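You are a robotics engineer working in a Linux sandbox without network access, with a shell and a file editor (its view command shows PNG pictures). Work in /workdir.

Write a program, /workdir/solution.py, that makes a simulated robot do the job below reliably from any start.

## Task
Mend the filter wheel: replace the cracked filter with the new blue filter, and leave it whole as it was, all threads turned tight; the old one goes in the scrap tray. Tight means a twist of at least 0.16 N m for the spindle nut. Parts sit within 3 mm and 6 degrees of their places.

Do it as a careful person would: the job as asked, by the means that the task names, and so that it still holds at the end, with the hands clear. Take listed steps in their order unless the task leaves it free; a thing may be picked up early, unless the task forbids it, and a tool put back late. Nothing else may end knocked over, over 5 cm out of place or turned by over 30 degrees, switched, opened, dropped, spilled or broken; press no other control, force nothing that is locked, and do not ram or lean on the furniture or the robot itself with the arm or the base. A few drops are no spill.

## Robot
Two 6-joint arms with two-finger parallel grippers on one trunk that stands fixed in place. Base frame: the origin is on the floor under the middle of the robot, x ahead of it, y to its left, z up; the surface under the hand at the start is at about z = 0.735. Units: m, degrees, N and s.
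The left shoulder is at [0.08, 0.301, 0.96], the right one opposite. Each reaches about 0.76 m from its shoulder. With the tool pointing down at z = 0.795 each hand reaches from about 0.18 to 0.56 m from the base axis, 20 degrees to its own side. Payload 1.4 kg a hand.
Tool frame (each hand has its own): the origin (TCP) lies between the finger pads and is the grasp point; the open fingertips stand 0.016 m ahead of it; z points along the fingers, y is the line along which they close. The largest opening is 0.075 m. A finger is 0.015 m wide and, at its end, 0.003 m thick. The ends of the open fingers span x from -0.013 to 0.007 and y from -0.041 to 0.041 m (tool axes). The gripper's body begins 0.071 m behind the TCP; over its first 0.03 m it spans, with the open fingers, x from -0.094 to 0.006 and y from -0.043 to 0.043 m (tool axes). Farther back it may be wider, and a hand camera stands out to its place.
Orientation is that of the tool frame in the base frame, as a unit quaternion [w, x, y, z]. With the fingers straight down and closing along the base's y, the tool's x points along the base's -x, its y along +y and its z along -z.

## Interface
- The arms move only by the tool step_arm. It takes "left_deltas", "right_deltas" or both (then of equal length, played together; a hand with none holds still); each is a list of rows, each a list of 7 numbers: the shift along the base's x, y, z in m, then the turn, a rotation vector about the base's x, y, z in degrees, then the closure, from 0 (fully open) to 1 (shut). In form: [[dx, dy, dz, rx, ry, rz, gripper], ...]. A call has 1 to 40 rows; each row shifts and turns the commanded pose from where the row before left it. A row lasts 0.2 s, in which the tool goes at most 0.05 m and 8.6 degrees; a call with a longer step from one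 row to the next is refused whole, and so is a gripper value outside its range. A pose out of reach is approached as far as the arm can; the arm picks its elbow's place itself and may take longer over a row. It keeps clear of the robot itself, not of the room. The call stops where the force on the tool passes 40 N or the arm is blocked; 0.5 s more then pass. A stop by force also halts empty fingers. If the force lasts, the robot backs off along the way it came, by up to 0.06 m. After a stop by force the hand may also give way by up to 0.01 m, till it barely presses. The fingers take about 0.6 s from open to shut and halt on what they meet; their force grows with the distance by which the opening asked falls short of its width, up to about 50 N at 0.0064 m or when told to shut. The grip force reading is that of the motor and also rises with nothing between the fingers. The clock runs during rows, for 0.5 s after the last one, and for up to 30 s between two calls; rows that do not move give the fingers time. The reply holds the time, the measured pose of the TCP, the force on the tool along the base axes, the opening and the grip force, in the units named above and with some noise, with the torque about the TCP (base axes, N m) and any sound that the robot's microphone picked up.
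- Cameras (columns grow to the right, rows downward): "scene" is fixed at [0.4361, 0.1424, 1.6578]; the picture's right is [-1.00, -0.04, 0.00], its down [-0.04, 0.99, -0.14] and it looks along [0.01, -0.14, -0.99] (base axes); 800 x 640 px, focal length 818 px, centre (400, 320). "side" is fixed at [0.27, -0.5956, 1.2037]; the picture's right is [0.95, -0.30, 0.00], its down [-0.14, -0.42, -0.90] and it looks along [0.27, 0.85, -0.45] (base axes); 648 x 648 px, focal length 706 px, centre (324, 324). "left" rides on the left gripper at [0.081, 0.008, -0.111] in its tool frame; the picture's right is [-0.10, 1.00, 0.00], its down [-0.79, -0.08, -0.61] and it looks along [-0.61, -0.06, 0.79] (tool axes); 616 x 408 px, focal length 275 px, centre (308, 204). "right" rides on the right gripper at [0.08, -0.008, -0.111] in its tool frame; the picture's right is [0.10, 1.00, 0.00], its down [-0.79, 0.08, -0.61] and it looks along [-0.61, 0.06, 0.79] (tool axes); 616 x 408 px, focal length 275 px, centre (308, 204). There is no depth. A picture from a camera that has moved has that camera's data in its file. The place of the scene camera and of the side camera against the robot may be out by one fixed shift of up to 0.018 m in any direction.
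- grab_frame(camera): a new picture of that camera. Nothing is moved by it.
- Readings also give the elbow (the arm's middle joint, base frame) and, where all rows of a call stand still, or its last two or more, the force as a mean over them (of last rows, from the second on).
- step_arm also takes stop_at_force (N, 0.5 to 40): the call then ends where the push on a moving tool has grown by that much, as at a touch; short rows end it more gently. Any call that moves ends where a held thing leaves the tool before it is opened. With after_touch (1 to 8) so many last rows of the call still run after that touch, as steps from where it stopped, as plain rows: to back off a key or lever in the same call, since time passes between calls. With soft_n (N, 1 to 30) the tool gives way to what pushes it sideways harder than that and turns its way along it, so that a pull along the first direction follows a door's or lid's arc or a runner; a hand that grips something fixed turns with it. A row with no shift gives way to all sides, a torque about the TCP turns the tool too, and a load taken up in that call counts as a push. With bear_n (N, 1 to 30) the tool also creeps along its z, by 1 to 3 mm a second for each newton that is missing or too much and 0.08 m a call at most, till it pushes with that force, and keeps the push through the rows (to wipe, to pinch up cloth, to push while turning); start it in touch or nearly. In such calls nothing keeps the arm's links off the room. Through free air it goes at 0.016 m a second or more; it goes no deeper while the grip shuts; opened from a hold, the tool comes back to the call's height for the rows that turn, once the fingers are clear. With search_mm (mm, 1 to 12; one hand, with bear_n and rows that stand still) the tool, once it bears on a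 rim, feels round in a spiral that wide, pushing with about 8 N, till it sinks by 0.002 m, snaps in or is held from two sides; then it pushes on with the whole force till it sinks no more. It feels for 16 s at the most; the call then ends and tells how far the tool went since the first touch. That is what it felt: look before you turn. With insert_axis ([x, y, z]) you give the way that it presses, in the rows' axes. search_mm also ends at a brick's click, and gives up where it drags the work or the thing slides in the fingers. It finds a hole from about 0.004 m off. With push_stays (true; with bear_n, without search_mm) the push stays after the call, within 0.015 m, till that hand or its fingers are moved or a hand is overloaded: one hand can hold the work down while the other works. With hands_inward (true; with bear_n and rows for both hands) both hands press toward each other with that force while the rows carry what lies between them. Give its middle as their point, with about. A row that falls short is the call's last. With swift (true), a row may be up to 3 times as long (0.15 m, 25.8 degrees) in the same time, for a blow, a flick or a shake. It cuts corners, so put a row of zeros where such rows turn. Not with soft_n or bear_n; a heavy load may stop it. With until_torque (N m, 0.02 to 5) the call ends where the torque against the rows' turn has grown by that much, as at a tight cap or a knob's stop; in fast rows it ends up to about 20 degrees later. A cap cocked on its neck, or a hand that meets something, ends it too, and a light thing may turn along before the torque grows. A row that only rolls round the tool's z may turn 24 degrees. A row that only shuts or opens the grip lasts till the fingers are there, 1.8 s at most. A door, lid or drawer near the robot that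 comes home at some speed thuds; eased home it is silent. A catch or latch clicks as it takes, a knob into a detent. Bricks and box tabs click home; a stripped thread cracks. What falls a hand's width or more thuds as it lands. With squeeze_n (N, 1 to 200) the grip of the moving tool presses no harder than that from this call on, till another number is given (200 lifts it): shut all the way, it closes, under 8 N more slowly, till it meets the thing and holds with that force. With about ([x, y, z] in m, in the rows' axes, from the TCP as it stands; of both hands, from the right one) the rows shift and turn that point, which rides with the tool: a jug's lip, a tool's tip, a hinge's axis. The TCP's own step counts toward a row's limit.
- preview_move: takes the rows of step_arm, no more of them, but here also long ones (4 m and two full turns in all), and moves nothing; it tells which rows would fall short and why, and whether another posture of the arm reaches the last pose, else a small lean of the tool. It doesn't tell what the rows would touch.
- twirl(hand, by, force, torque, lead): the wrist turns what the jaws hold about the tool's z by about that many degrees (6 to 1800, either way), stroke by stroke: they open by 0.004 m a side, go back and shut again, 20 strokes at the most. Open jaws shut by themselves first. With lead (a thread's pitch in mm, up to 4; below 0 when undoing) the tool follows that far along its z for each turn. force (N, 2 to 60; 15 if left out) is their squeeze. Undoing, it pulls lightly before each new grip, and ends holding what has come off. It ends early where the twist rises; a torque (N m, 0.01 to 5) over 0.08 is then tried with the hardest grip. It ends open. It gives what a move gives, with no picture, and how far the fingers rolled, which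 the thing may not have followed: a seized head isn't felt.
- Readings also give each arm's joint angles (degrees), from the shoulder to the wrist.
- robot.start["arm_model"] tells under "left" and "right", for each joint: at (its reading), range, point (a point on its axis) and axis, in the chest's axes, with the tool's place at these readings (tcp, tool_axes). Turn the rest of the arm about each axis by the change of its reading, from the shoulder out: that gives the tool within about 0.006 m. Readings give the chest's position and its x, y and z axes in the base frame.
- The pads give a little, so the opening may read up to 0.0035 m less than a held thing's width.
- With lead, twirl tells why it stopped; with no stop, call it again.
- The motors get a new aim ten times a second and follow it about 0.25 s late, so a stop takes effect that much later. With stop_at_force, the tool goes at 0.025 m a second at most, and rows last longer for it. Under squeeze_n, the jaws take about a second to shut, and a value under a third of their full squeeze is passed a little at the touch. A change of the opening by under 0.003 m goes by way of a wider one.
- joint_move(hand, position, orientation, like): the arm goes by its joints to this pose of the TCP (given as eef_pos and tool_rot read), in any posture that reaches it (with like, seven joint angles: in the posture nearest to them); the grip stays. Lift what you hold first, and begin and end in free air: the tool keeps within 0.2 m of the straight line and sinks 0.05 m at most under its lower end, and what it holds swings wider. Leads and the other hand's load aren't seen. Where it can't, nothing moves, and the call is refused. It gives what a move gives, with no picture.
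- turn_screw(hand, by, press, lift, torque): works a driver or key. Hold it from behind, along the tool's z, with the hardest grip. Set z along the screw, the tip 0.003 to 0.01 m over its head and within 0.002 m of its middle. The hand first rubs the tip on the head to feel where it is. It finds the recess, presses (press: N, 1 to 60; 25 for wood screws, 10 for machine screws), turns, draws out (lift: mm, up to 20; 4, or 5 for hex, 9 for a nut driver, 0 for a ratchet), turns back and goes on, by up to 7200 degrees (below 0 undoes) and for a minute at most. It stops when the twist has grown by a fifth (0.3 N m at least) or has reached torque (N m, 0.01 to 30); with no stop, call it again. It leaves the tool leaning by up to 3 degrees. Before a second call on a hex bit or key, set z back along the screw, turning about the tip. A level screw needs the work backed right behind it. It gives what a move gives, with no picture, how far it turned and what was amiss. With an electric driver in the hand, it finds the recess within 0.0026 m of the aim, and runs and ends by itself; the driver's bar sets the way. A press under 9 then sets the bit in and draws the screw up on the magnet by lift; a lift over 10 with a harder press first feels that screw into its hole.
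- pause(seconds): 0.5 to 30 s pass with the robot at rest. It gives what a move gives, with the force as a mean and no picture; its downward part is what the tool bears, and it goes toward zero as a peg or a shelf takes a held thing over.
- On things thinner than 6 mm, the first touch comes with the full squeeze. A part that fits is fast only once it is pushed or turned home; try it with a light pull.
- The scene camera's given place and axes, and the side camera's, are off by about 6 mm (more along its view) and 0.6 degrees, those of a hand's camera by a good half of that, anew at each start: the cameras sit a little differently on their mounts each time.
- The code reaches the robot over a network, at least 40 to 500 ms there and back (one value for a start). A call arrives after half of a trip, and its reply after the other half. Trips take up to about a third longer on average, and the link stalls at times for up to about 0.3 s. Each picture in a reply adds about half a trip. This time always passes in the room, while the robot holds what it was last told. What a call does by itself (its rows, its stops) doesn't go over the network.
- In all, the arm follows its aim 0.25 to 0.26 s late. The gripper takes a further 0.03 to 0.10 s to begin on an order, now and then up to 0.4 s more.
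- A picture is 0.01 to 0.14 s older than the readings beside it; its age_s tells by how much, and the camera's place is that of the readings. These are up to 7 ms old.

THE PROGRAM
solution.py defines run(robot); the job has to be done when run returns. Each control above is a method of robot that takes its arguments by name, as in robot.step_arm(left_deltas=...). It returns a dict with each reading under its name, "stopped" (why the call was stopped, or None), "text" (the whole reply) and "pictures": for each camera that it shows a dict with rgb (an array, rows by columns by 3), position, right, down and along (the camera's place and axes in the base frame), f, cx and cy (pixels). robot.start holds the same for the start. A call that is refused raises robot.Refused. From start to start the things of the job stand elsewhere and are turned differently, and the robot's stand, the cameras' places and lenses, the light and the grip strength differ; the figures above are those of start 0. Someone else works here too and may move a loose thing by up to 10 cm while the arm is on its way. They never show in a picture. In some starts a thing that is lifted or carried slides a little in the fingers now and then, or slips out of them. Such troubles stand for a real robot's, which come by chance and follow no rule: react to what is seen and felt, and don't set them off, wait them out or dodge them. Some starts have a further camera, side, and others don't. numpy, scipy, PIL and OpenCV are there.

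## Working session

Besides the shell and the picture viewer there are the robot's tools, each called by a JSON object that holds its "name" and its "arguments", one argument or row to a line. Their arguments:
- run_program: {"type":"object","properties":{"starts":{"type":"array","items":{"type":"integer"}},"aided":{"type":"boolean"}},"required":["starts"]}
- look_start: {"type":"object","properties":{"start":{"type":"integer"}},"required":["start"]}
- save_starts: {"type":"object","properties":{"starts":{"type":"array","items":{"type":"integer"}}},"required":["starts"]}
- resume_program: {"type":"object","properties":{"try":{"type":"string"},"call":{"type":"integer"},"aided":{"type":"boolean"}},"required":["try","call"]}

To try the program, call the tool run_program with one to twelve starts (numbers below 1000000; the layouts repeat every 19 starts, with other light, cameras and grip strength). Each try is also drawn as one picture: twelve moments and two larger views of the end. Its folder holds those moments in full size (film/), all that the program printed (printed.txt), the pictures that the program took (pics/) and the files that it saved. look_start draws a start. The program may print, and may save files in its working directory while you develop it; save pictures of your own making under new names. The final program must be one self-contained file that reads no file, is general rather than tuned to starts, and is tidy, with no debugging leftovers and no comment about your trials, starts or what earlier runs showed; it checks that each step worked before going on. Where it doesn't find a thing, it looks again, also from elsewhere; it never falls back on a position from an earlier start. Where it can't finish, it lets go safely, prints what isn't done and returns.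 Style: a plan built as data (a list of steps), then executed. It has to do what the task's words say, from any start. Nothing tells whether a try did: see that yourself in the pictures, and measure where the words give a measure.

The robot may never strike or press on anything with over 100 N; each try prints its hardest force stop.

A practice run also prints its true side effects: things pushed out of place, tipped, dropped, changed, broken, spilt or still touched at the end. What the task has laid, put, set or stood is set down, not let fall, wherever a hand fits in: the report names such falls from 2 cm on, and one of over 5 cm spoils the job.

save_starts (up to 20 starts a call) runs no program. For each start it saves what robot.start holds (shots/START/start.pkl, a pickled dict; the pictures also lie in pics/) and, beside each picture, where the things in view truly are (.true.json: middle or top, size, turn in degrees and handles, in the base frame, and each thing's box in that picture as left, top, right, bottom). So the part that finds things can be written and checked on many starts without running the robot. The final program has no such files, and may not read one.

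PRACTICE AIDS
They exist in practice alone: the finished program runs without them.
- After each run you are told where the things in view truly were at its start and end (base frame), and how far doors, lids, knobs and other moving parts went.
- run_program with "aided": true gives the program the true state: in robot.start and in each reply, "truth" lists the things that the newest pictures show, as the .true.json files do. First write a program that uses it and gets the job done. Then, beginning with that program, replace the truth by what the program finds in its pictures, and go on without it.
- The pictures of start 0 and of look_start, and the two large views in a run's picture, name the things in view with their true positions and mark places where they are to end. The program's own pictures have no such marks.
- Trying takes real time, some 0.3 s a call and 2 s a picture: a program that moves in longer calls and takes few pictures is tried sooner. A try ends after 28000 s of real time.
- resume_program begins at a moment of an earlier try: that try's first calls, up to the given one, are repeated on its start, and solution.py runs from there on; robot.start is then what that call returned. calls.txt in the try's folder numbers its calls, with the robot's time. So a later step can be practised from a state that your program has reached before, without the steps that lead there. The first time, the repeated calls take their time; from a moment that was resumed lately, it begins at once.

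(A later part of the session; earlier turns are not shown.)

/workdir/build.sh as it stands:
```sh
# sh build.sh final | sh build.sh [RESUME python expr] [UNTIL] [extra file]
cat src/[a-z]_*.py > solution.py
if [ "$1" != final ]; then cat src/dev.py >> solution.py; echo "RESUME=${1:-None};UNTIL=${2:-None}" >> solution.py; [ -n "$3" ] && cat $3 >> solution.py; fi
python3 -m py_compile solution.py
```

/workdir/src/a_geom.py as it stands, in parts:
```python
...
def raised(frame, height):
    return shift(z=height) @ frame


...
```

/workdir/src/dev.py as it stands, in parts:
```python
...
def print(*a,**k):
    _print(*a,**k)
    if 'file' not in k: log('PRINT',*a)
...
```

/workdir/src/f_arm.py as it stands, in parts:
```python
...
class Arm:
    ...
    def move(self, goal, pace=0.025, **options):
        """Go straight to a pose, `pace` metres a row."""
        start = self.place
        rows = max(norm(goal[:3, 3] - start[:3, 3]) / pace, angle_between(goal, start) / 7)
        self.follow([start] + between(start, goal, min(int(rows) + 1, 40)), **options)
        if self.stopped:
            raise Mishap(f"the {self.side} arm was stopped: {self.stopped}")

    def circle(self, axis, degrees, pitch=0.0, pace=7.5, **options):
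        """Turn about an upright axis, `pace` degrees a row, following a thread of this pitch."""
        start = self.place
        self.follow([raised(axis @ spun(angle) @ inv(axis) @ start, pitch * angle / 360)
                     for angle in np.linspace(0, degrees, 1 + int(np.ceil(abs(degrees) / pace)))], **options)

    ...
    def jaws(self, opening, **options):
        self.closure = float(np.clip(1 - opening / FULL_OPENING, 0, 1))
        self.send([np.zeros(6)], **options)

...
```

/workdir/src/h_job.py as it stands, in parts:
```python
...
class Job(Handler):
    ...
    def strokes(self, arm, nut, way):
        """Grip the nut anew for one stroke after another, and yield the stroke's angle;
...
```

{"name": "run_program", "arguments": {
  "starts": [5]
}}

```text
start 5: the program ran to its end; ended at 133 s after 55 calls; force stops 0; side effects: none; picture: runs/024_start5/film.png
truly, at the start (base frame, m): filter module middle [0.541, 0.162, 0.786], turned -86.0 degrees; blue filter middle [0.76, 0.084, 0.744], turned 83.0 degrees; baffle ring middle [0.496, 0.159, 0.786], turned -86.0 degrees; teal filter middle [0.521, 0.121, 0.776], turned -86.0 degrees; baffle ring middle [0.521, 0.121, 0.786], turned -86.0 degrees; green filter middle [0.566, 0.124, 0.776], turned -86.0 degrees; baffle ring middle [0.566, 0.124, 0.786], turned -86.0 degrees; yellow filter middle [0.586, 0.165, 0.776], turned -86.0 degrees; baffle ring middle [0.586, 0.165, 0.786], turned -86.0 degrees; red filter middle [0.561, 0.202, 0.776], turned -86.0 degrees; baffle ring middle [0.561, 0.202, 0.786], turned -86.0 degrees; purple filter middle [0.516, 0.199, 0.776], turned -86.0 degrees; baffle ring middle [0.516, 0.199, 0.786], turned -86.0 degrees; wheel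 cover middle [0.541, 0.162, 0.801], turned -86.0 degrees; belt pulley middle [0.541, 0.162, 0.818], turned -86.0 degrees; spindle nut middle [0.541, 0.162, 0.834], turned -86.0 degrees
truly, at the end (base frame, m): filter module middle [0.467, 0.194, 0.786], turned -61.0 degrees; blue filter middle [0.768, 0.004, 0.744], turned 83.0 degrees; baffle ring middle [0.427, 0.172, 0.786], turned -60.0 degrees; teal filter middle [0.467, 0.149, 0.776], turned -59.0 degrees; baffle ring middle [0.467, 0.15, 0.786], turned -59.0 degrees; green filter middle [0.506, 0.172, 0.776], turned -60.0 degrees; baffle ring middle [0.505, 0.172, 0.786], turned -60.0 degrees; yellow filter middle [0.506, 0.217, 0.776], turned -58.0 degrees; baffle ring middle [0.506, 0.217, 0.786], turned -59.0 degrees; red filter middle [0.467, 0.239, 0.776], turned -62.0 degrees; baffle ring middle [0.467, 0.239, 0.786], turned -60.0 degrees; purple filter middle [0.428, 0.217, 0.776], turned -61.0 degrees; baffle ring middle [0.427, 0.217, 0.786], turned -60.0 degrees; wheel cover middle [0.467, 0.194, 0.801], turned -59.0 degrees; belt pulley middle [0.467, 0.194, 0.818], turned -59.0 degrees; spindle nut middle [0.467, 0.194, 0.834], turned -61.0 degrees
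set near new filter: the new filter is not where it was
set near new filter: the new filter is out of reach
set near new filter: the new filter is out of reach
Done t=132 calls=55 pics=17
```

```bash
cd /workdir && tail -n +27 $(ls -d runs/* | tail -1)/log.txt | grep -v "choose\|look#" | sed -E 's/ +/ /g; s/([0-9]\.[0-9])[0-9]([] ])/\1\2/g' | cut -c1-190 | head -70
```

```text
 17 t42 l jaws n1 cmd[0. 0. 0.] got[-0.9 0.1 -0.2] at[-265.3 258.3 244.8] y-0 l0 F[0.3 0.3 1. ] Mz-0.0 w0.3
 18 t48 l travel n25 cmd[ 468.7 -337.7 -187.0] got[ 468.7 -336.1 -172.1] at[203.4 -77.7 72.7 ] y-126 l58 F[ 7. -3.5 -1.5] Mz0.0 w0.3
 new filter NOT FOUND [0.11, 0.26, 0.35, 0.3]
 new filter share0.6 n53 tries5 d[-11.0 8.8 -28.8] turn[-1.3 -0.2 -0.0]
 21 t50 l draw_in n5 cmd[-11.5 7.8 -36.0] got[-10.1 7.5 -28.4 ] at[193.3 -70.2 44.3 ] y-126 l59 F[-8.5 2.7 2.9] Mz0.0 w0.3
 new filter share0.8 n58 tries4 d[22.2 -9.6 31.2] turn[0.8 0.6 0.0]
 23 t52 l draw_in n4 cmd[ 22.6 -10.6 7.5 ] got[17.1 -7.9 0.1] at[210.4 -78.1 44.4] y-126 l58 F[ 0.8 -1.1 -3.3] Mz0.0 w0.3 | left hand out of reach, approached as far as the arm can: row 4 (r
 new filter NOT FOUND [0.21, 0.31, 0.2]
 new filter NOT FOUND [0.29, 0.36, 0.31, 0.2]
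PRINT set near new filter: the new filter is not where it was
 26 t54 l jaws n1 cmd[0. 0. 0.] got[ 6.2 -2.1 15.8] at[216.6 -80.3 60.2] y-127 l61 F[-1.8 0.3 3. ] Mz0.0 w34.3
 27 t58 l recover n14 cmd[ 1.3 -0.5 69.9] got[-5.8 1.9 50.9] at[210.7 -78.3 111.2] y-126 l58 F[ 4.7 -1.6 -1.8] Mz0.0 w34.3
 28 t63 l travel n24 cmd[-477.1 338.4 156.2] got[-475.9 335.7 140.0] at[-265.2 257.4 251.2] y0 l2 F[-2.1 -0.7 -1.9] Mz0.0 w34.3
 near NONE
 module share0.6 n247 tries18 d[-75.0 35.1 3.6] turn[ 0.2 -0.0 26.1 ]
 fit locate_seated share0.0 n0 d[0. 0. 0.] turn[0. 0. 0.]
 fit locate_seated share0.0 n0 d[0. 0. 0.] turn[0. 0. 0.]
 fit locate_seated share0.0 n0 d[0. 0. 0.] turn[0. 0. 0.]
 fit locate_seated share0.0 n0 d[0. 0. 0.] turn[0. 0. 0.]
 new filter share0.7 n60 tries3 d[-11.4 2.6 -2.7] turn[-0.4 -0.2 -0. ]
 30 t82 l jaws n1 cmd[0. 0. 0.] got[1.0 0.8 1.1] at[-189.0 223.1 252.4] y0 l1 F[ 0.1 -0.1 0.6] Mz0.0 w0.1
 31 t87 l travel n25 cmd[ 467.1 -336.2 -197.0] got[ 467.6 -335.4 -169.7] at[ 278.5 -112.2 82.6] y-129 l65 F[ 0.5 -0.3 3.4] Mz0.0 w0.1
 new filter share0.8 n69 tries2 d[10.8 -1.4 -0.2] turn[ 1.1 -0.0 0.4]
 33 t89 l draw_in n3 cmd[ 10.0 -1.7 -19.9] got[ 8.5 -1.3 -28.2] at[ 287.0 -113.5 54.4] y-129 l64 F[ 5.6 -2.4 -0.7] Mz0.0 w0.1
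 new filter share0.8 n64 tries4 d[ -6.0 2.1 -18.0] turn[ 1.0 -0.4 -0.1]
 35 t91 l draw_in n4 cmd[ -4.7 2.0 -24.4] got[ -2.8 0.3 -19.2] at[ 284.2 -113.2 35.2] y-131 l66 F[-0.4 -0.9 1.5] Mz-0.0 w0.1
 new filter share0.9 n31 tries4 d[ 19.7 -78.0 19.5] turn[-0.4 -0.2 0.0]
 37 t93 l draw_in n10 cmd[ 18.3 -76.0 10.2 ] got[ 5.4 -22.6 13.1] at[ 289.7 -135.9 48.3] y-132 l67 F[-1.2 1.1 3.4] Mz-0.0 w0.1 | left hand out of reach, approached as far as the arm can: row
 38 t94 l feel n1 cmd[ 0.0 -0.0 -1.9] got[ -6.2 2.7 -22.1 ] at[ 283.4 -133.1 26.2] y-130 l64 F[ 1.8 -0.5 -4.1] Mz-0.0 w0.1
 39 t94 l feel n1 cmd[-0.0 0.0 -1.9] got[ 5.2 -2.8 18.2] at[ 288.7 -135.9 44.5 ] y-132 l67 F[0.5 1. 1.9] Mz0.0 w0.1
 40 t95 l feel n1 cmd[ 0.1 -0.0 20.3] got[-0.9 0.8 18.6] at[ 287.8 -135.1 63.1] y-132 l67 F[-4.6 2.3 3.2] Mz0.0 w0.1
 41 t100 l draw_in n22 cmd[-35.7 -22.6 1.0] got[-26.4 -18.6 -34.1] at[ 261.3 -153.7 29.0] y-133 l70 F[2.6 2.7 6.2] Mz-0.4 w0.1
 42 t102 l draw_in n7 cmd[ 0.8 -0.4 49.9 ] got[-9.1 -2.8 25.0] at[ 252.1 -156.6 54.0] y-131 l66 F[ 8.6 -4.3 -5.3] Mz0.0 w0.1
 new filter share0.9 n62 tries3 d[31.1 13.6 3. ] turn[-0.1 -0.3 0.0]
 44 t118 l travel n25 cmd[-442.5 379.8 213.1] got[-443.5 378.9 191.1] at[-191.3 222.2 245.2 ] y0 l0 F[-3.8 -2.2 -1.4] Mz0.0 w0.1
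 45 t119 r engage n1 cmd[2.9 2.3 0. ] got[4.2 3.9 0.2] at[-189.4 -614.0 245.2 ] y0 l0 F[-1.9 -0.7 -0.3] Mz0.0 w74.9
 46 t120 r jaws n1 cmd[0. 0. 0.] got[0.5 0.1 0. ] at[-188.9 -613.9 245.2 ] y0 l0 F[-1.4 -0.1 -1.1] Mz-0.0 w30.1
 48 t121 r jaws n1 cmd[0. 0. 0.] got[-0.2 0. 0. ] at[-189.1 -613.9 245.2 ] y-0 l0 F[-1.5 0.4 -0.6] Mz-0.0 w74.5
 50 t127 r travel n22 cmd[106.3 523.5 -40.2 ] got[108.5 524. -39. ] at[-80.6 -89.9 206.2 ] y51 l25 F[-5.3 -7.1 -2.5] Mz-0.0 w74.5
 module share0.8 n305 tries2 d[ 2.7 21.7 16.2] turn[ 3.3 -0.8 1.3]
 52 t129 r travel n6 cmd[ 67.0 -56.0 17.0] got[ 64.1 -56.2 16.9] at[ -18.8 -154.5 214.3 ] y86 l27 F[-6.5 -4.5 -2.2] Mz-0.0 w74.5
 module share0.8 n313 tries1 d[ 0.0 1.9 -0.5] turn[ 0.7 -0.0 0.2]
 54 t132 r travel n11 cmd[-174.8 109.8 3.6] got[-168.9 108.4 5.8] at[-187.9 -45.4 222.0] y16 l32 F[-2.2 -7.5 -2.4] Mz0.0 w74.5
 module share0.8 n317 tries1 d[ 3.0 -1.5 3.4] turn[-0.0 -0.0 -0.3]
PRINT set near new filter: the new filter is out of reach
PRINT set near new filter: the new filter is out of reach
PRINT Done t=132 calls=55 pics=17
```

View /workdir/runs/024_start5/film.png

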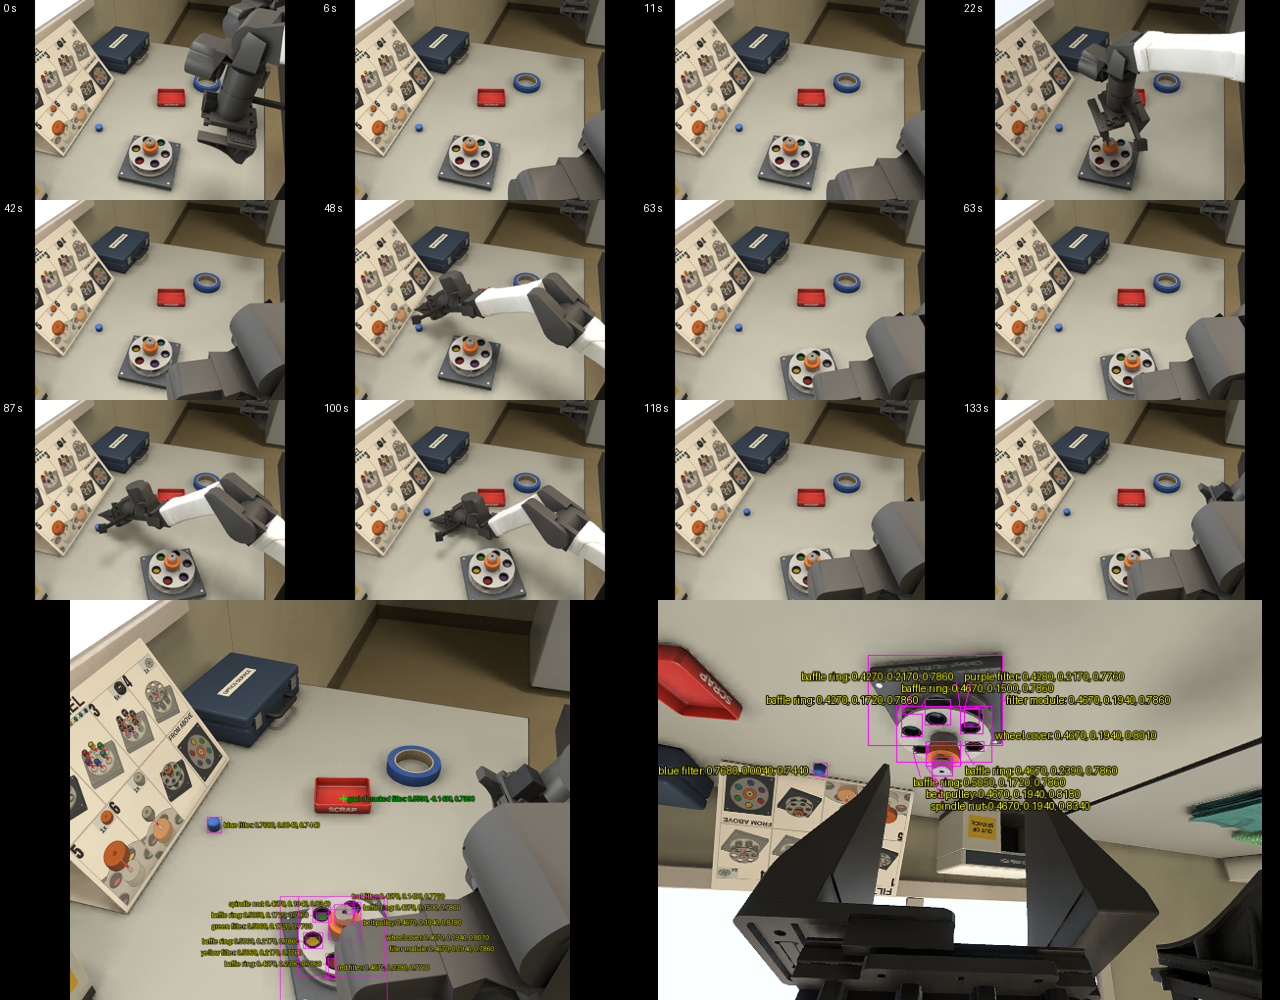

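```bash
cd /workdir && cat > x_break.py <<'EOF'
def extra(job):
    arm,nut=job.arms['left'],job.scene.things['spindle nut']
    for _ in job.strokes(arm,nut,1):
        T=[]
        for k in range(14):
            arm.circle(nut.place,2);T.append(arm.twist)
        print('breakaway',np.array(T));arm.jaws(.04);arm.move(raised(arm.place,.05));return
EOF
sh build.sh None None x_break.py
```

```text
(no output)
```

{"name": "run_program", "arguments": {
  "starts": [1,2,3,4,6,8,9,10,11,12,13,14],
  "aided": true
}}

```text
start 1: the program ran to its end; ended at 1150 s after 957 calls; force stops 0; side effects: none; picture: runs/025_start1/film.png
truly, at the start (base frame, m): filter module middle [0.514, 0.092, 0.786], turned -55.0 degrees; blue filter middle [0.579, -0.062, 0.744], turned -6.0 degrees; baffle ring middle [0.477, 0.066, 0.786], turned -55.0 degrees; teal filter middle [0.518, 0.047, 0.776], turned -55.0 degrees; baffle ring middle [0.518, 0.047, 0.786], turned -55.0 degrees; green filter middle [0.555, 0.072, 0.776], turned -55.0 degrees; baffle ring middle [0.555, 0.072, 0.786], turned -55.0 degrees; yellow filter middle [0.551, 0.117, 0.776], turned -55.0 degrees; baffle ring middle [0.551, 0.117, 0.786], turned -55.0 degrees; red filter middle [0.51, 0.136, 0.776], turned -55.0 degrees; baffle ring middle [0.51, 0.136, 0.786], turned -55.0 degrees; purple filter middle [0.473, 0.111, 0.776], turned -55.0 degrees; baffle ring middle [0.473, 0.111, 0.786], turned -55.0 degrees; wheel cover middle [0.514, 0.092, 0.801], turned -55.0 degrees; belt pulley middle [0.514, 0.092, 0.818], turned -55.0 degrees; spindle nut middle [0.514, 0.092, 0.834], turned -55.0 degrees
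truly, at the end (base frame, m): filter module middle [0.514, 0.092, 0.786], turned -55.0 degrees; blue filter middle [0.477, 0.066, 0.776], turned -6.0 degrees; baffle ring middle [0.477, 0.066, 0.786], turned -54.0 degrees; teal filter middle [0.518, 0.047, 0.776], turned -55.0 degrees; baffle ring middle [0.518, 0.047, 0.786], turned -55.0 degrees; green filter middle [0.555, 0.072, 0.776], turned -55.0 degrees; baffle ring middle [0.554, 0.073, 0.786], turned -55.0 degrees; yellow filter middle [0.551, 0.117, 0.776], turned -55.0 degrees; baffle ring middle [0.551, 0.117, 0.786], turned -55.0 degrees; red filter middle [0.51, 0.136, 0.776], turned -55.0 degrees; baffle ring middle [0.51, 0.136, 0.786], turned -55.0 degrees; purple filter middle [0.473, 0.111, 0.776], turned -55.0 degrees; baffle ring middle [0.474, 0.111, 0.786], turned -55.0 degrees; wheel cover middle [0.515, 0.091, 0.801], turned -54.0 degrees; belt pulley middle [0.515, 0.092, 0.818], turned -43.0 degrees; spindle nut middle [0.514, 0.092, 0.834], turned 85.0 degrees
breakaway [-0.25 -0.2  -0.26 -0.25 -0.27 -0.21 -0.23 -0.19 -0.17 -0.07 -0.11 -0.07 -0.06 -0.03]
Done t=1150 calls=957 pics=226

start 2: the program ran to its end; ended at 1187 s after 878 calls; force stops 0; side effects: none; picture: runs/025_start2/film.png
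truly, at the start (base frame, m): filter module middle [0.512, 0.176, 0.786], turned -125.0 degrees; blue filter middle [0.564, -0.073, 0.744], turned 121.0 degrees; baffle ring middle [0.476, 0.202, 0.786], turned -125.0 degrees; teal filter middle [0.472, 0.157, 0.776], turned -125.0 degrees; baffle ring middle [0.472, 0.157, 0.786], turned -125.0 degrees; green filter middle [0.509, 0.132, 0.776], turned -125.0 degrees; baffle ring middle [0.509, 0.132, 0.786], turned -125.0 degrees; yellow filter middle [0.549, 0.151, 0.776], turned -125.0 degrees; baffle ring middle [0.549, 0.151, 0.786], turned -125.0 degrees; red filter middle [0.553, 0.195, 0.776], turned -125.0 degrees; baffle ring middle [0.553, 0.195, 0.786], turned -125.0 degrees; purple filter middle [0.516, 0.221, 0.776], turned -125.0 degrees; baffle ring middle [0.516, 0.221, 0.786], turned -125.0 degrees; wheel cover middle [0.512, 0.176, 0.801], turned -125.0 degrees; belt pulley middle [0.512, 0.176, 0.818], turned -125.0 degrees; spindle nut middle [0.512, 0.176, 0.834], turned -125.0 degrees
truly, at the end (base frame, m): filter module middle [0.512, 0.176, 0.786], turned -125.0 degrees; blue filter middle [0.476, 0.202, 0.776], turned 121.0 degrees; baffle ring middle [0.476, 0.202, 0.786], turned -95.0 degrees; teal filter middle [0.472, 0.157, 0.776], turned -125.0 degrees; baffle ring middle [0.472, 0.158, 0.786], turned -125.0 degrees; green filter middle [0.509, 0.132, 0.776], turned -125.0 degrees; baffle ring middle [0.509, 0.132, 0.786], turned -125.0 degrees; yellow filter middle [0.549, 0.151, 0.776], turned -125.0 degrees; baffle ring middle [0.549, 0.151, 0.786], turned -125.0 degrees; red filter middle [0.553, 0.195, 0.776], turned -125.0 degrees; baffle ring middle [0.553, 0.196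, 0.786], turned -125.0 degrees; purple filter middle [0.516, 0.221, 0.776], turned -125.0 degrees; baffle ring middle [0.516, 0.221, 0.786], turned -125.0 degrees; wheel cover middle [0.513, 0.177, 0.801], turned -125.0 degrees; belt pulley middle [0.513, 0.177, 0.818], turned -125.0 degrees; spindle nut middle [0.512, 0.176, 0.834], turned 21.0 degrees
breakaway [-0.27 -0.34 -0.38 -0.31 -0.29 -0.37 -0.21 -0.26 -0.24 -0.23 -0.16 -0.14 -0.14 -0.1 ]
Done t=1187 calls=878 pics=208

start 3: the program ran to its end; ended at 1172 s after 859 calls; force stops 0; side effects: none; picture: runs/025_start3/film.png
truly, at the start (base frame, m): filter module middle [0.531, 0.198, 0.786], turned -142.0 degrees; blue filter middle [0.496, -0.033, 0.744], turned -43.0 degrees; baffle ring middle [0.503, 0.233, 0.786], turned -142.0 degrees; teal filter middle [0.486, 0.191, 0.776], turned -142.0 degrees; baffle ring middle [0.486, 0.191, 0.786], turned -142.0 degrees; green filter middle [0.514, 0.156, 0.776], turned -142.0 degrees; baffle ring middle [0.514, 0.156, 0.786], turned -142.0 degrees; yellow filter middle [0.559, 0.162, 0.776], turned -142.0 degrees; baffle ring middle [0.559, 0.162, 0.786], turned -142.0 degrees; red filter middle [0.575, 0.204, 0.776], turned -142.0 degrees; baffle ring middle [0.575, 0.204, 0.786], turned -142.0 degrees; purple filter middle [0.548, 0.239, 0.776], turned -142.0 degrees; baffle ring middle [0.548, 0.239, 0.786], turned -142.0 degrees; wheel cover middle [0.531, 0.198, 0.801], turned -142.0 degrees; belt pulley middle [0.531, 0.198, 0.818], turned -142.0 degrees; spindle nut middle [0.531, 0.198, 0.834], turned -142.0 degrees
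truly, at the end (base frame, m): filter module middle [0.531, 0.198, 0.786], turned -142.0 degrees; blue filter middle [0.503, 0.233, 0.776], turned -42.0 degrees; baffle ring middle [0.503, 0.232, 0.786], turned -141.0 degrees; teal filter middle [0.486, 0.191, 0.776], turned -142.0 degrees; baffle ring middle [0.487, 0.191, 0.786], turned -142.0 degrees; green filter middle [0.514, 0.156, 0.776], turned -142.0 degrees; baffle ring middle [0.514, 0.156, 0.786], turned -142.0 degrees; yellow filter middle [0.559, 0.162, 0.776], turned -142.0 degrees; baffle ring middle [0.559, 0.162, 0.786], turned -142.0 degrees; red filter middle [0.575, 0.204, 0.776], turned -142.0 degrees; baffle ring middle [0.575, 0.204, 0.786], turned -142.0 degrees; purple filter middle [0.547, 0.239, 0.776], turned -142.0 degrees; baffle ring middle [0.547, 0.239, 0.786], turned -142.0 degrees; wheel cover middle [0.531, 0.197, 0.801], turned -142.0 degrees; belt pulley middle [0.53, 0.198, 0.818], turned -142.0 degrees; spindle nut middle [0.531, 0.198, 0.834], turned -1.0 degrees
breakaway [-0.29 -0.3  -0.31 -0.3  -0.18 -0.2  -0.18 -0.18 -0.19 -0.16 -0.11 -0.09 -0.07 -0.06]
Done t=1172 calls=859 pics=212

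start 4: the program ran to its end; ended at 444 s after 283 calls; force stops 0; side effects: none; picture: runs/025_start4/film.png
truly, at the start (base frame, m): filter module middle [0.539, 0.208, 0.786], turned -97.0 degrees; blue filter middle [0.534, 0.041, 0.744], turned 63.0 degrees; baffle ring middle [0.494, 0.214, 0.786], turned -97.0 degrees; teal filter middle [0.511, 0.172, 0.776], turned -97.0 degrees; baffle ring middle [0.511, 0.172, 0.786], turned -97.0 degrees; green filter middle [0.556, 0.166, 0.776], turned -97.0 degrees; baffle ring middle [0.556, 0.166, 0.786], turned -97.0 degrees; yellow filter middle [0.583, 0.202, 0.776], turned -97.0 degrees; baffle ring middle [0.583, 0.202, 0.786], turned -97.0 degrees; red filter middle [0.566, 0.244, 0.776], turned -97.0 degrees; baffle ring middle [0.566, 0.244, 0.786], turned -97.0 degrees; purple filter middle [0.521, 0.249, 0.776], turned -97.0 degrees; baffle ring middle [0.521, 0.249, 0.786], turned -97.0 degrees; wheel cover middle [0.539, 0.208, 0.801], turned -97.0 degrees; belt pulley middle [0.539, 0.208, 0.818], turned -97.0 degrees; spindle nut middle [0.539, 0.208, 0.834], turned -97.0 degrees
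truly, at the end (base frame, m): filter module middle [0.539, 0.208, 0.786], turned -97.0 degrees; blue filter middle [0.534, 0.041, 0.744], turned 63.0 degrees; baffle ring middle [0.494, 0.213, 0.786], turned -98.0 degrees; teal filter middle [0.511, 0.172, 0.776], turned -97.0 degrees; baffle ring middle [0.512, 0.172, 0.786], turned -97.0 degrees; green filter middle [0.556, 0.166, 0.776], turned -97.0 degrees; baffle ring middle [0.556, 0.167, 0.786], turned -97.0 degrees; yellow filter middle [0.583, 0.202, 0.776], turned -97.0 degrees; baffle ring middle [0.583, 0.202, 0.786], turned -97.0 degrees; red filter middle [0.566, 0.244, 0.776], turned -97.0 degrees; baffle ring middle [0.566, 0.243, 0.786], turned -97.0 degrees; purple filter middle [0.521, 0.249, 0.776], turned -97.0 degrees; baffle ring middle [0.521, 0.249, 0.786], turned -97.0 degrees; wheel cover middle [0.538, 0.208, 0.801], turned -97.0 degrees; belt pulley middle [0.538, 0.208, 0.818], turned -97.0 degrees; spindle nut middle [0.494, 0.202, 0.804], turned -34.0 degrees
set aside spindle nut: the spindle nut slipped out of the fingers
set aside spindle nut: the spindle nut is nowhere to be seen
set aside spindle nut: the spindle nut is nowhere to be seen
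Not done from set aside spindle nut

start 6: the program ran to its end; ended at 839 s after 647 calls; force stops 0; side effects: none; picture: runs/025_start6/film.png
truly, at the start (base frame, m): filter module middle [0.545, 0.126, 0.786], turned -77.0 degrees; blue filter middle [0.541, -0.026, 0.744], turned 30.0 degrees; baffle ring middle [0.502, 0.116, 0.786], turned -77.0 degrees; teal filter middle [0.532, 0.083, 0.776], turned -77.0 degrees; baffle ring middle [0.532, 0.083, 0.786], turned -77.0 degrees; green filter middle [0.576, 0.093, 0.776], turned -77.0 degrees; baffle ring middle [0.576, 0.093, 0.786], turned -77.0 degrees; yellow filter middle [0.589, 0.136, 0.776], turned -77.0 degrees; baffle ring middle [0.589, 0.136, 0.786], turned -77.0 degrees; red filter middle [0.558, 0.169, 0.776], turned -77.0 degrees; baffle ring middle [0.558, 0.169, 0.786], turned -77.0 degrees; purple filter middle [0.515, 0.159, 0.776], turned -77.0 degrees; baffle ring middle [0.515, 0.159, 0.786], turned -77.0 degrees; wheel cover middle [0.545, 0.126, 0.801], turned -77.0 degrees; belt pulley middle [0.545, 0.126, 0.818], turned -77.0 degrees; spindle nut middle [0.545, 0.126, 0.834], turned -77.0 degrees
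truly, at the end (base frame, m): filter module middle [0.545, 0.126, 0.786], turned -77.0 degrees; blue filter middle [0.502, 0.116, 0.776], turned 50.0 degrees; baffle ring middle [0.501, 0.116, 0.786], turned -77.0 degrees; teal filter middle [0.532, 0.083, 0.776], turned -77.0 degrees; baffle ring middle [0.533, 0.083, 0.786], turned -77.0 degrees; green filter middle [0.576, 0.093, 0.776], turned -77.0 degrees; baffle ring middle [0.576, 0.093, 0.786], turned -77.0 degrees; yellow filter middle [0.589, 0.136, 0.776], turned -77.0 degrees; baffle ring middle [0.589, 0.136, 0.786], turned -77.0 degrees; red filter middle [0.558, 0.169, 0.776], turned -77.0 degrees; baffle ring middle [0.558, 0.168, 0.786], turned -77.0 degrees; purple filter middle [0.515, 0.159, 0.776], turned -77.0 degrees; baffle ring middle [0.515, 0.158, 0.786], turned -77.0 degrees; wheel cover middle [0.545, 0.126, 0.801], turned -77.0 degrees; belt pulley middle [0.303, 0.308, 0.742], turned -82.0 degrees; spindle nut middle [0.361, 0.368, 0.744], turned 8.0 degrees
fit belt pulley: no grip takes the belt pulley to its place
fit belt pulley: no grip takes the belt pulley to its place
fit belt pulley: no grip takes the belt pulley to its place
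Not done from fit belt pulley

start 8: the program ran to its end; ended at 520 s after 336 calls; force stops 0; side effects: none; picture: runs/025_start8/film.png
truly, at the start (base frame, m): filter module middle [0.495, 0.144, 0.786], turned -87.0 degrees; blue filter middle [0.54, -0.018, 0.744], turned 46.0 degrees; baffle ring middle [0.45, 0.141, 0.786], turned -87.0 degrees; teal filter middle [0.475, 0.103, 0.776], turned -87.0 degrees; baffle ring middle [0.475, 0.103, 0.786], turned -87.0 degrees; green filter middle [0.52, 0.106, 0.776], turned -87.0 degrees; baffle ring middle [0.52, 0.106, 0.786], turned -87.0 degrees; yellow filter middle [0.54, 0.146, 0.776], turned -87.0 degrees; baffle ring middle [0.54, 0.146, 0.786], turned -87.0 degrees; red filter middle [0.516, 0.184, 0.776], turned -87.0 degrees; baffle ring middle [0.516, 0.184, 0.786], turned -87.0 degrees; purple filter middle [0.471, 0.181, 0.776], turned -87.0 degrees; baffle ring middle [0.471, 0.181, 0.786], turned -87.0 degrees; wheel cover middle [0.495, 0.144, 0.801], turned -87.0 degrees; belt pulley middle [0.495, 0.144, 0.818], turned -87.0 degrees; spindle nut middle [0.495, 0.144, 0.834], turned -87.0 degrees
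truly, at the end (base frame, m): filter module middle [0.495, 0.143, 0.786], turned -87.0 degrees; blue filter middle [0.54, -0.018, 0.744], turned 46.0 degrees; baffle ring middle [0.43, 0.313, 0.743], turned -87.0 degrees; teal filter middle [0.475, 0.103, 0.776], turned -87.0 degrees; baffle ring middle [0.475, 0.104, 0.786], turned -87.0 degrees; green filter middle [0.52, 0.106, 0.776], turned -87.0 degrees; baffle ring middle [0.519, 0.106, 0.786], turned -87.0 degrees; yellow filter middle [0.54, 0.146, 0.776], turned -87.0 degrees; baffle ring middle [0.54, 0.146, 0.786], turned -87.0 degrees; red filter middle [0.516, 0.184, 0.776], turned -87.0 degrees; baffle ring middle [0.515, 0.183, 0.786], turned -87.0 degrees; purple filter middle [0.471, 0.181, 0.776], turned -87.0 degrees; baffle ring middle [0.471, 0.181, 0.786], turned -87.0 degrees; wheel cover middle [0.441, 0.452, 0.745], turned -87.0 degrees; belt pulley middle [0.298, 0.296, 0.742], turned -87.0 degrees; spindle nut middle [0.359, 0.355, 0.744], turned 25.0 degrees
scrap cracked filter: no grip takes the cracked filter to its place
scrap cracked filter: no grip takes the cracked filter to its place
scrap cracked filter: no grip takes the cracked filter to its place
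Not done from scrap cracked filter

start 9: the program ran to its end; ended at 1713 s after 1150 calls; force stops 0; side effects: none; picture: runs/025_start9/film.png
truly, at the start (base frame, m): filter module middle [0.539, 0.185, 0.786], turned -87.0 degrees; blue filter middle [0.689, -0.205, 0.744], turned 105.0 degrees; baffle ring middle [0.494, 0.183, 0.786], turned -87.0 degrees; teal filter middle [0.519, 0.145, 0.776], turned -87.0 degrees; baffle ring middle [0.519, 0.145, 0.786], turned -87.0 degrees; green filter middle [0.564, 0.147, 0.776], turned -87.0 degrees; baffle ring middle [0.564, 0.147, 0.786], turned -87.0 degrees; yellow filter middle [0.584, 0.187, 0.776], turned -87.0 degrees; baffle ring middle [0.584, 0.187, 0.786], turned -87.0 degrees; red filter middle [0.56, 0.225, 0.776], turned -87.0 degrees; baffle ring middle [0.56, 0.225, 0.786], turned -87.0 degrees; purple filter middle [0.515, 0.223, 0.776], turned -87.0 degrees; baffle ring middle [0.515, 0.223, 0.786], turned -87.0 degrees; wheel cover middle [0.539, 0.185, 0.801], turned -87.0 degrees; belt pulley middle [0.539, 0.185, 0.818], turned -87.0 degrees; spindle nut middle [0.539, 0.185, 0.834], turned -87.0 degrees
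truly, at the end (base frame, m): filter module middle [0.539, 0.185, 0.786], turned -87.0 degrees; blue filter middle [0.494, 0.183, 0.776], turned 174.0 degrees; baffle ring middle [0.494, 0.182, 0.786], turned -96.0 degrees; teal filter middle [0.519, 0.145, 0.776], turned -88.0 degrees; baffle ring middle [0.518, 0.145, 0.786], turned -91.0 degrees; green filter middle [0.564, 0.147, 0.776], turned -86.0 degrees; baffle ring middle [0.564, 0.147, 0.786], turned -87.0 degrees; yellow filter middle [0.584, 0.187, 0.776], turned -87.0 degrees; baffle ring middle [0.585, 0.187, 0.786], turned -89.0 degrees; red filter middle [0.56, 0.225, 0.776], turned -87.0 degrees; baffle ring middle [0.56, 0.226, 0.786], turned -88.0 degrees; purple filter middle [0.515, 0.223, 0.776], turned -87.0 degrees; baffle ring middle [0.514, 0.223, 0.786], turned -93.0 degrees; wheel cover middle [0.539, 0.185, 0.801], turned -86.0 degrees; belt pulley middle [0.539, 0.185, 0.818], turned -82.0 degrees; spindle nut middle [0.539, 0.185, 0.835], turned 55.0 degrees
scrap cracked filter: something is in the way under the cracked filter
scrap cracked filter: the cracked filter is not where it was
fit wheel cover: the wheel cover does not go onto its seat
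breakaway [-0.21 -0.21 -0.23 -0.1  -0.17 -0.16 -0.12 -0.09 -0.07 -0.03 -0.09 -0.03 -0.07 -0.05]
Done t=1713 calls=1150 pics=253

start 10: the program ran to its end; ended at 1254 s after 969 calls; force stops 0; side effects: none; picture: runs/025_start10/film.png
truly, at the start (base frame, m): filter module middle [0.517, 0.167, 0.786], turned -118.0 degrees; blue filter middle [0.643, -0.03, 0.744], turned 171.0 degrees; baffle ring middle [0.478, 0.188, 0.786], turned -118.0 degrees; teal filter middle [0.479, 0.143, 0.776], turned -118.0 degrees; baffle ring middle [0.479, 0.143, 0.786], turned -118.0 degrees; green filter middle [0.519, 0.122, 0.776], turned -118.0 degrees; baffle ring middle [0.519, 0.122, 0.786], turned -118.0 degrees; yellow filter middle [0.557, 0.146, 0.776], turned -118.0 degrees; baffle ring middle [0.557, 0.146, 0.786], turned -118.0 degrees; red filter middle [0.555, 0.191, 0.776], turned -118.0 degrees; baffle ring middle [0.555, 0.191, 0.786], turned -118.0 degrees; purple filter middle [0.516, 0.212, 0.776], turned -118.0 degrees; baffle ring middle [0.516, 0.212, 0.786], turned -118.0 degrees; wheel cover middle [0.517, 0.167, 0.801], turned -118.0 degrees; belt pulley middle [0.517, 0.167, 0.818], turned -118.0 degrees; spindle nut middle [0.517, 0.167, 0.834], turned -118.0 degrees
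truly, at the end (base frame, m): filter module middle [0.517, 0.167, 0.786], turned -118.0 degrees; blue filter middle [0.478, 0.188, 0.776], turned 140.0 degrees; baffle ring middle [0.478, 0.188, 0.786], turned -108.0 degrees; teal filter middle [0.479, 0.143, 0.776], turned -118.0 degrees; baffle ring middle [0.48, 0.143, 0.786], turned -117.0 degrees; green filter middle [0.519, 0.122, 0.776], turned -117.0 degrees; baffle ring middle [0.519, 0.123, 0.786], turned -118.0 degrees; yellow filter middle [0.557, 0.146, 0.776], turned -118.0 degrees; baffle ring middle [0.557, 0.146, 0.786], turned -118.0 degrees; red filter middle [0.555, 0.191, 0.776], turned -118.0 degrees; baffle ring middle [0.555, 0.191, 0.786], turned -118.0 degrees; purple filter middle [0.516, 0.212, 0.776], turned -118.0 degrees; baffle ring middle [0.516, 0.212, 0.786], turned -118.0 degrees; wheel cover middle [0.518, 0.166, 0.801], turned -118.0 degrees; belt pulley middle [0.517, 0.167, 0.818], turned -117.0 degrees; spindle nut middle [0.517, 0.167, 0.834], turned -12.0 degrees
scrap cracked filter: the cracked filter is not where it was
scrap cracked filter: the cracked filter is not where it was
fit new filter: the new filter is not where it was
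fit new filter: the new filter is not where it was
breakaway [-0.28 -0.36 -0.31 -0.28 -0.26 -0.23 -0.25 -0.19 -0.12 -0.14 -0.13 -0.08 -0.08 -0.07]
Done t=1254 calls=969 pics=245

start 11: the program ran to its end; ended at 1154 s after 676 calls; force stops 0; side effects: none; picture: runs/025_start11/film.png
truly, at the start (base frame, m): filter module middle [0.511, 0.062, 0.786], turned -103.0 degrees; blue filter middle [0.552, -0.119, 0.744], turned -127.0 degrees; baffle ring middle [0.468, 0.072, 0.786], turned -103.0 degrees; teal filter middle [0.481, 0.029, 0.776], turned -103.0 degrees; baffle ring middle [0.481, 0.029, 0.786], turned -103.0 degrees; green filter middle [0.525, 0.019, 0.776], turned -103.0 degrees; baffle ring middle [0.525, 0.019, 0.786], turned -103.0 degrees; yellow filter middle [0.555, 0.052, 0.776], turned -103.0 degrees; baffle ring middle [0.555, 0.052, 0.786], turned -103.0 degrees; red filter middle [0.542, 0.095, 0.776], turned -103.0 degrees; baffle ring middle [0.542, 0.095, 0.786], turned -103.0 degrees; purple filter middle [0.498, 0.105, 0.776], turned -103.0 degrees; baffle ring middle [0.498, 0.105, 0.786], turned -103.0 degrees; wheel cover middle [0.511, 0.062, 0.801], turned -103.0 degrees; belt pulley middle [0.511, 0.062, 0.818], turned -103.0 degrees; spindle nut middle [0.511, 0.062, 0.834], turned -103.0 degrees
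truly, at the end (base frame, m): filter module middle [0.511, 0.062, 0.786], turned -103.0 degrees; blue filter middle [0.468, 0.072, 0.776], turned -127.0 degrees; baffle ring middle [0.535, 0.354, 0.743], turned -122.0 degrees; teal filter middle [0.481, 0.029, 0.776], turned -103.0 degrees; baffle ring middle [0.481, 0.029, 0.786], turned -103.0 degrees; green filter middle [0.525, 0.019, 0.776], turned -103.0 degrees; baffle ring middle [0.525, 0.019, 0.786], turned -103.0 degrees; yellow filter middle [0.555, 0.052, 0.776], turned -103.0 degrees; baffle ring middle [0.555, 0.052, 0.786], turned -103.0 degrees; red filter middle [0.542, 0.095, 0.776], turned -103.0 degrees; baffle ring middle [0.542, 0.095, 0.786], turned -103.0 degrees; purple filter middle [0.498, 0.105, 0.776], turned -103.0 degrees; baffle ring middle [0.498, 0.105, 0.786], turned -103.0 degrees; wheel cover middle [0.349, -0.073, 0.745], turned -103.0 degrees; belt pulley middle [0.465, 0.235, 0.742], turned -115.0 degrees; spindle nut middle [0.492, 0.304, 0.744], turned 19.0 degrees
scrap cracked filter: the cracked filter cannot be put there as it is held
scrap cracked filter: the cracked filter is not where it was
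fit new filter: the new filter is not where it was
fit new filter: the new filter is not where it was
fit baffle ring: no grip takes the baffle ring to its place
fit baffle ring: no grip takes the baffle ring to its place
fit baffle ring: no grip takes the baffle ring to its place
Not done from fit baffle ring

start 12: the program ran to its end; ended at 854 s after 587 calls; force stops 0; side effects: none; picture: runs/025_start12/film.png
truly, at the start (base frame, m): filter module middle [0.537, 0.092, 0.786], turned -91.0 degrees; blue filter middle [0.541, -0.088, 0.744], turned 133.0 degrees; baffle ring middle [0.492, 0.093, 0.786], turned -91.0 degrees; teal filter middle [0.514, 0.054, 0.776], turned -91.0 degrees; baffle ring middle [0.514, 0.054, 0.786], turned -91.0 degrees; green filter middle [0.559, 0.053, 0.776], turned -91.0 degrees; baffle ring middle [0.559, 0.053, 0.786], turned -91.0 degrees; yellow filter middle [0.582, 0.092, 0.776], turned -91.0 degrees; baffle ring middle [0.582, 0.092, 0.786], turned -91.0 degrees; red filter middle [0.56, 0.131, 0.776], turned -91.0 degrees; baffle ring middle [0.56, 0.131, 0.786], turned -91.0 degrees; purple filter middle [0.515, 0.132, 0.776], turned -91.0 degrees; baffle ring middle [0.515, 0.132, 0.786], turned -91.0 degrees; wheel cover middle [0.537, 0.092, 0.801], turned -91.0 degrees; belt pulley middle [0.537, 0.092, 0.818], turned -91.0 degrees; spindle nut middle [0.537, 0.092, 0.834], turned -91.0 degrees
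truly, at the end (base frame, m): filter module middle [0.537, 0.092, 0.786], turned -91.0 degrees; blue filter middle [0.492, 0.093, 0.776], turned 134.0 degrees; baffle ring middle [0.304, 0.351, 0.743], turned -92.0 degrees; teal filter middle [0.514, 0.054, 0.776], turned -91.0 degrees; baffle ring middle [0.514, 0.054, 0.786], turned -91.0 degrees; green filter middle [0.559, 0.053, 0.776], turned -91.0 degrees; baffle ring middle [0.559, 0.053, 0.786], turned -91.0 degrees; yellow filter middle [0.582, 0.092, 0.776], turned -91.0 degrees; baffle ring middle [0.581, 0.092, 0.786], turned -91.0 degrees; red filter middle [0.56, 0.131, 0.776], turned -91.0 degrees; baffle ring middle [0.56, 0.131, 0.786], turned -91.0 degrees; purple filter middle [0.515, 0.132, 0.776], turned -91.0 degrees; baffle ring middle [0.515, 0.131, 0.786], turned -91.0 degrees; wheel cover middle [0.335, 0.209, 0.745], turned -91.0 degrees; belt pulley middle [0.452, 0.337, 0.742], turned -42.0 degrees; spindle nut middle [0.364, 0.338, 0.744], turned -5.0 degrees
fit new filter: the new filter is not where it was
fit new filter: the new filter is not where it was
fit baffle ring: no grip takes the baffle ring to its place
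fit baffle ring: no grip takes the baffle ring to its place
fit baffle ring: no grip takes the baffle ring to its place
Not done from fit baffle ring

start 13: the program ran to its end; ended at 1141 s after 839 calls; force stops 0; side effects: none; picture: runs/025_start13/film.png
truly, at the start (base frame, m): filter module middle [0.51, 0.287, 0.786], turned -144.0 degrees; blue filter middle [0.499, -0.011, 0.744], turned -99.0 degrees; baffle ring middle [0.483, 0.323, 0.786], turned -144.0 degrees; teal filter middle [0.465, 0.282, 0.776], turned -144.0 degrees; baffle ring middle [0.465, 0.282, 0.786], turned -144.0 degrees; green filter middle [0.492, 0.246, 0.776], turned -144.0 degrees; baffle ring middle [0.492, 0.246, 0.786], turned -144.0 degrees; yellow filter middle [0.536, 0.25, 0.776], turned -144.0 degrees; baffle ring middle [0.536, 0.25, 0.786], turned -144.0 degrees; red filter middle [0.555, 0.292, 0.776], turned -144.0 degrees; baffle ring middle [0.555, 0.292, 0.786], turned -144.0 degrees; purple filter middle [0.528, 0.328, 0.776], turned -144.0 degrees; baffle ring middle [0.528, 0.328, 0.786], turned -144.0 degrees; wheel cover middle [0.51, 0.287, 0.801], turned -144.0 degrees; belt pulley middle [0.51, 0.287, 0.818], turned -144.0 degrees; spindle nut middle [0.51, 0.287, 0.834], turned -144.0 degrees
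truly, at the end (base frame, m): filter module middle [0.51, 0.287, 0.786], turned -144.0 degrees; blue filter middle [0.483, 0.323, 0.776], turned -112.0 degrees; baffle ring middle [0.483, 0.323, 0.786], turned -124.0 degrees; teal filter middle [0.465, 0.282, 0.776], turned -144.0 degrees; baffle ring middle [0.466, 0.282, 0.786], turned -144.0 degrees; green filter middle [0.492, 0.246, 0.776], turned -144.0 degrees; baffle ring middle [0.492, 0.246, 0.786], turned -144.0 degrees; yellow filter middle [0.536, 0.25, 0.776], turned -144.0 degrees; baffle ring middle [0.536, 0.251, 0.786], turned -144.0 degrees; red filter middle [0.555, 0.292, 0.776], turned -144.0 degrees; baffle ring middle [0.554, 0.292, 0.786], turned -144.0 degrees; purple filter middle [0.528, 0.328, 0.776], turned -144.0 degrees; baffle ring middle [0.528, 0.328, 0.786], turned -144.0 degrees; wheel cover middle [0.51, 0.287, 0.801], turned -144.0 degrees; belt pulley middle [0.51, 0.287, 0.818], turned -143.0 degrees; spindle nut middle [0.51, 0.287, 0.835], turned 177.0 degrees
fit new filter: the new filter has moved
breakaway [-0.28 -0.21 -0.2  -0.17 -0.15 -0.16 -0.16 -0.09 -0.05 -0.07 -0.07 -0.09 -0.07 -0.05]
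Done t=1141 calls=839 pics=195

start 14: the program ran to its end; ended at 556 s after 406 calls; force stops 0; side effects: none; picture: runs/025_start14/film.png
truly, at the start (base frame, m): filter module middle [0.434, 0.322, 0.786], turned -32.0 degrees; blue filter middle [0.52, -0.087, 0.744], turned -47.0 degrees; baffle ring middle [0.41, 0.284, 0.786], turned -32.0 degrees; teal filter middle [0.455, 0.282, 0.776], turned -32.0 degrees; baffle ring middle [0.455, 0.282, 0.786], turned -32.0 degrees; green filter middle [0.479, 0.32, 0.776], turned -32.0 degrees; baffle ring middle [0.478, 0.32, 0.786], turned -32.0 degrees; yellow filter middle [0.458, 0.36, 0.776], turned -32.0 degrees; baffle ring middle [0.458, 0.36, 0.786], turned -32.0 degrees; red filter middle [0.413, 0.362, 0.776], turned -32.0 degrees; baffle ring middle [0.413, 0.362, 0.786], turned -32.0 degrees; purple filter middle [0.389, 0.324, 0.776], turned -32.0 degrees; baffle ring middle [0.389, 0.324, 0.786], turned -32.0 degrees; wheel cover middle [0.434, 0.322, 0.801], turned -32.0 degrees; belt pulley middle [0.434, 0.322, 0.818], turned -32.0 degrees; spindle nut middle [0.434, 0.322, 0.834], turned -32.0 degrees
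truly, at the end (base frame, m): filter module middle [0.434, 0.322, 0.786], turned -32.0 degrees; blue filter middle [0.568, -0.069, 0.744], turned -30.0 degrees; baffle ring middle [0.298, 0.41, 0.743], turned -33.0 degrees; teal filter middle [0.455, 0.282, 0.776], turned -32.0 degrees; baffle ring middle [0.454, 0.282, 0.786], turned -32.0 degrees; green filter middle [0.478, 0.32, 0.776], turned -32.0 degrees; baffle ring middle [0.478, 0.32, 0.786], turned -32.0 degrees; yellow filter middle [0.457, 0.36, 0.776], turned -32.0 degrees; baffle ring middle [0.457, 0.36, 0.786], turned -32.0 degrees; red filter middle [0.413, 0.362, 0.776], turned -32.0 degrees; baffle ring middle [0.413, 0.361, 0.786], turned -32.0 degrees; purple filter middle [0.389, 0.324, 0.776], turned -32.0 degrees; baffle ring middle [0.389, 0.324, 0.786], turned -32.0 degrees; wheel cover middle [0.309, 0.13, 0.745], turned -32.0 degrees; belt pulley middle [0.409, 0.51, 0.742], turned -32.0 degrees; spindle nut middle [0.329, 0.473, 0.744], turned 77.0 degrees
fit new filter: the new filter has moved
fit new filter: the fingers do not get round the new filter
fit new filter: the new filter has moved
Not done from fit new filter
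```

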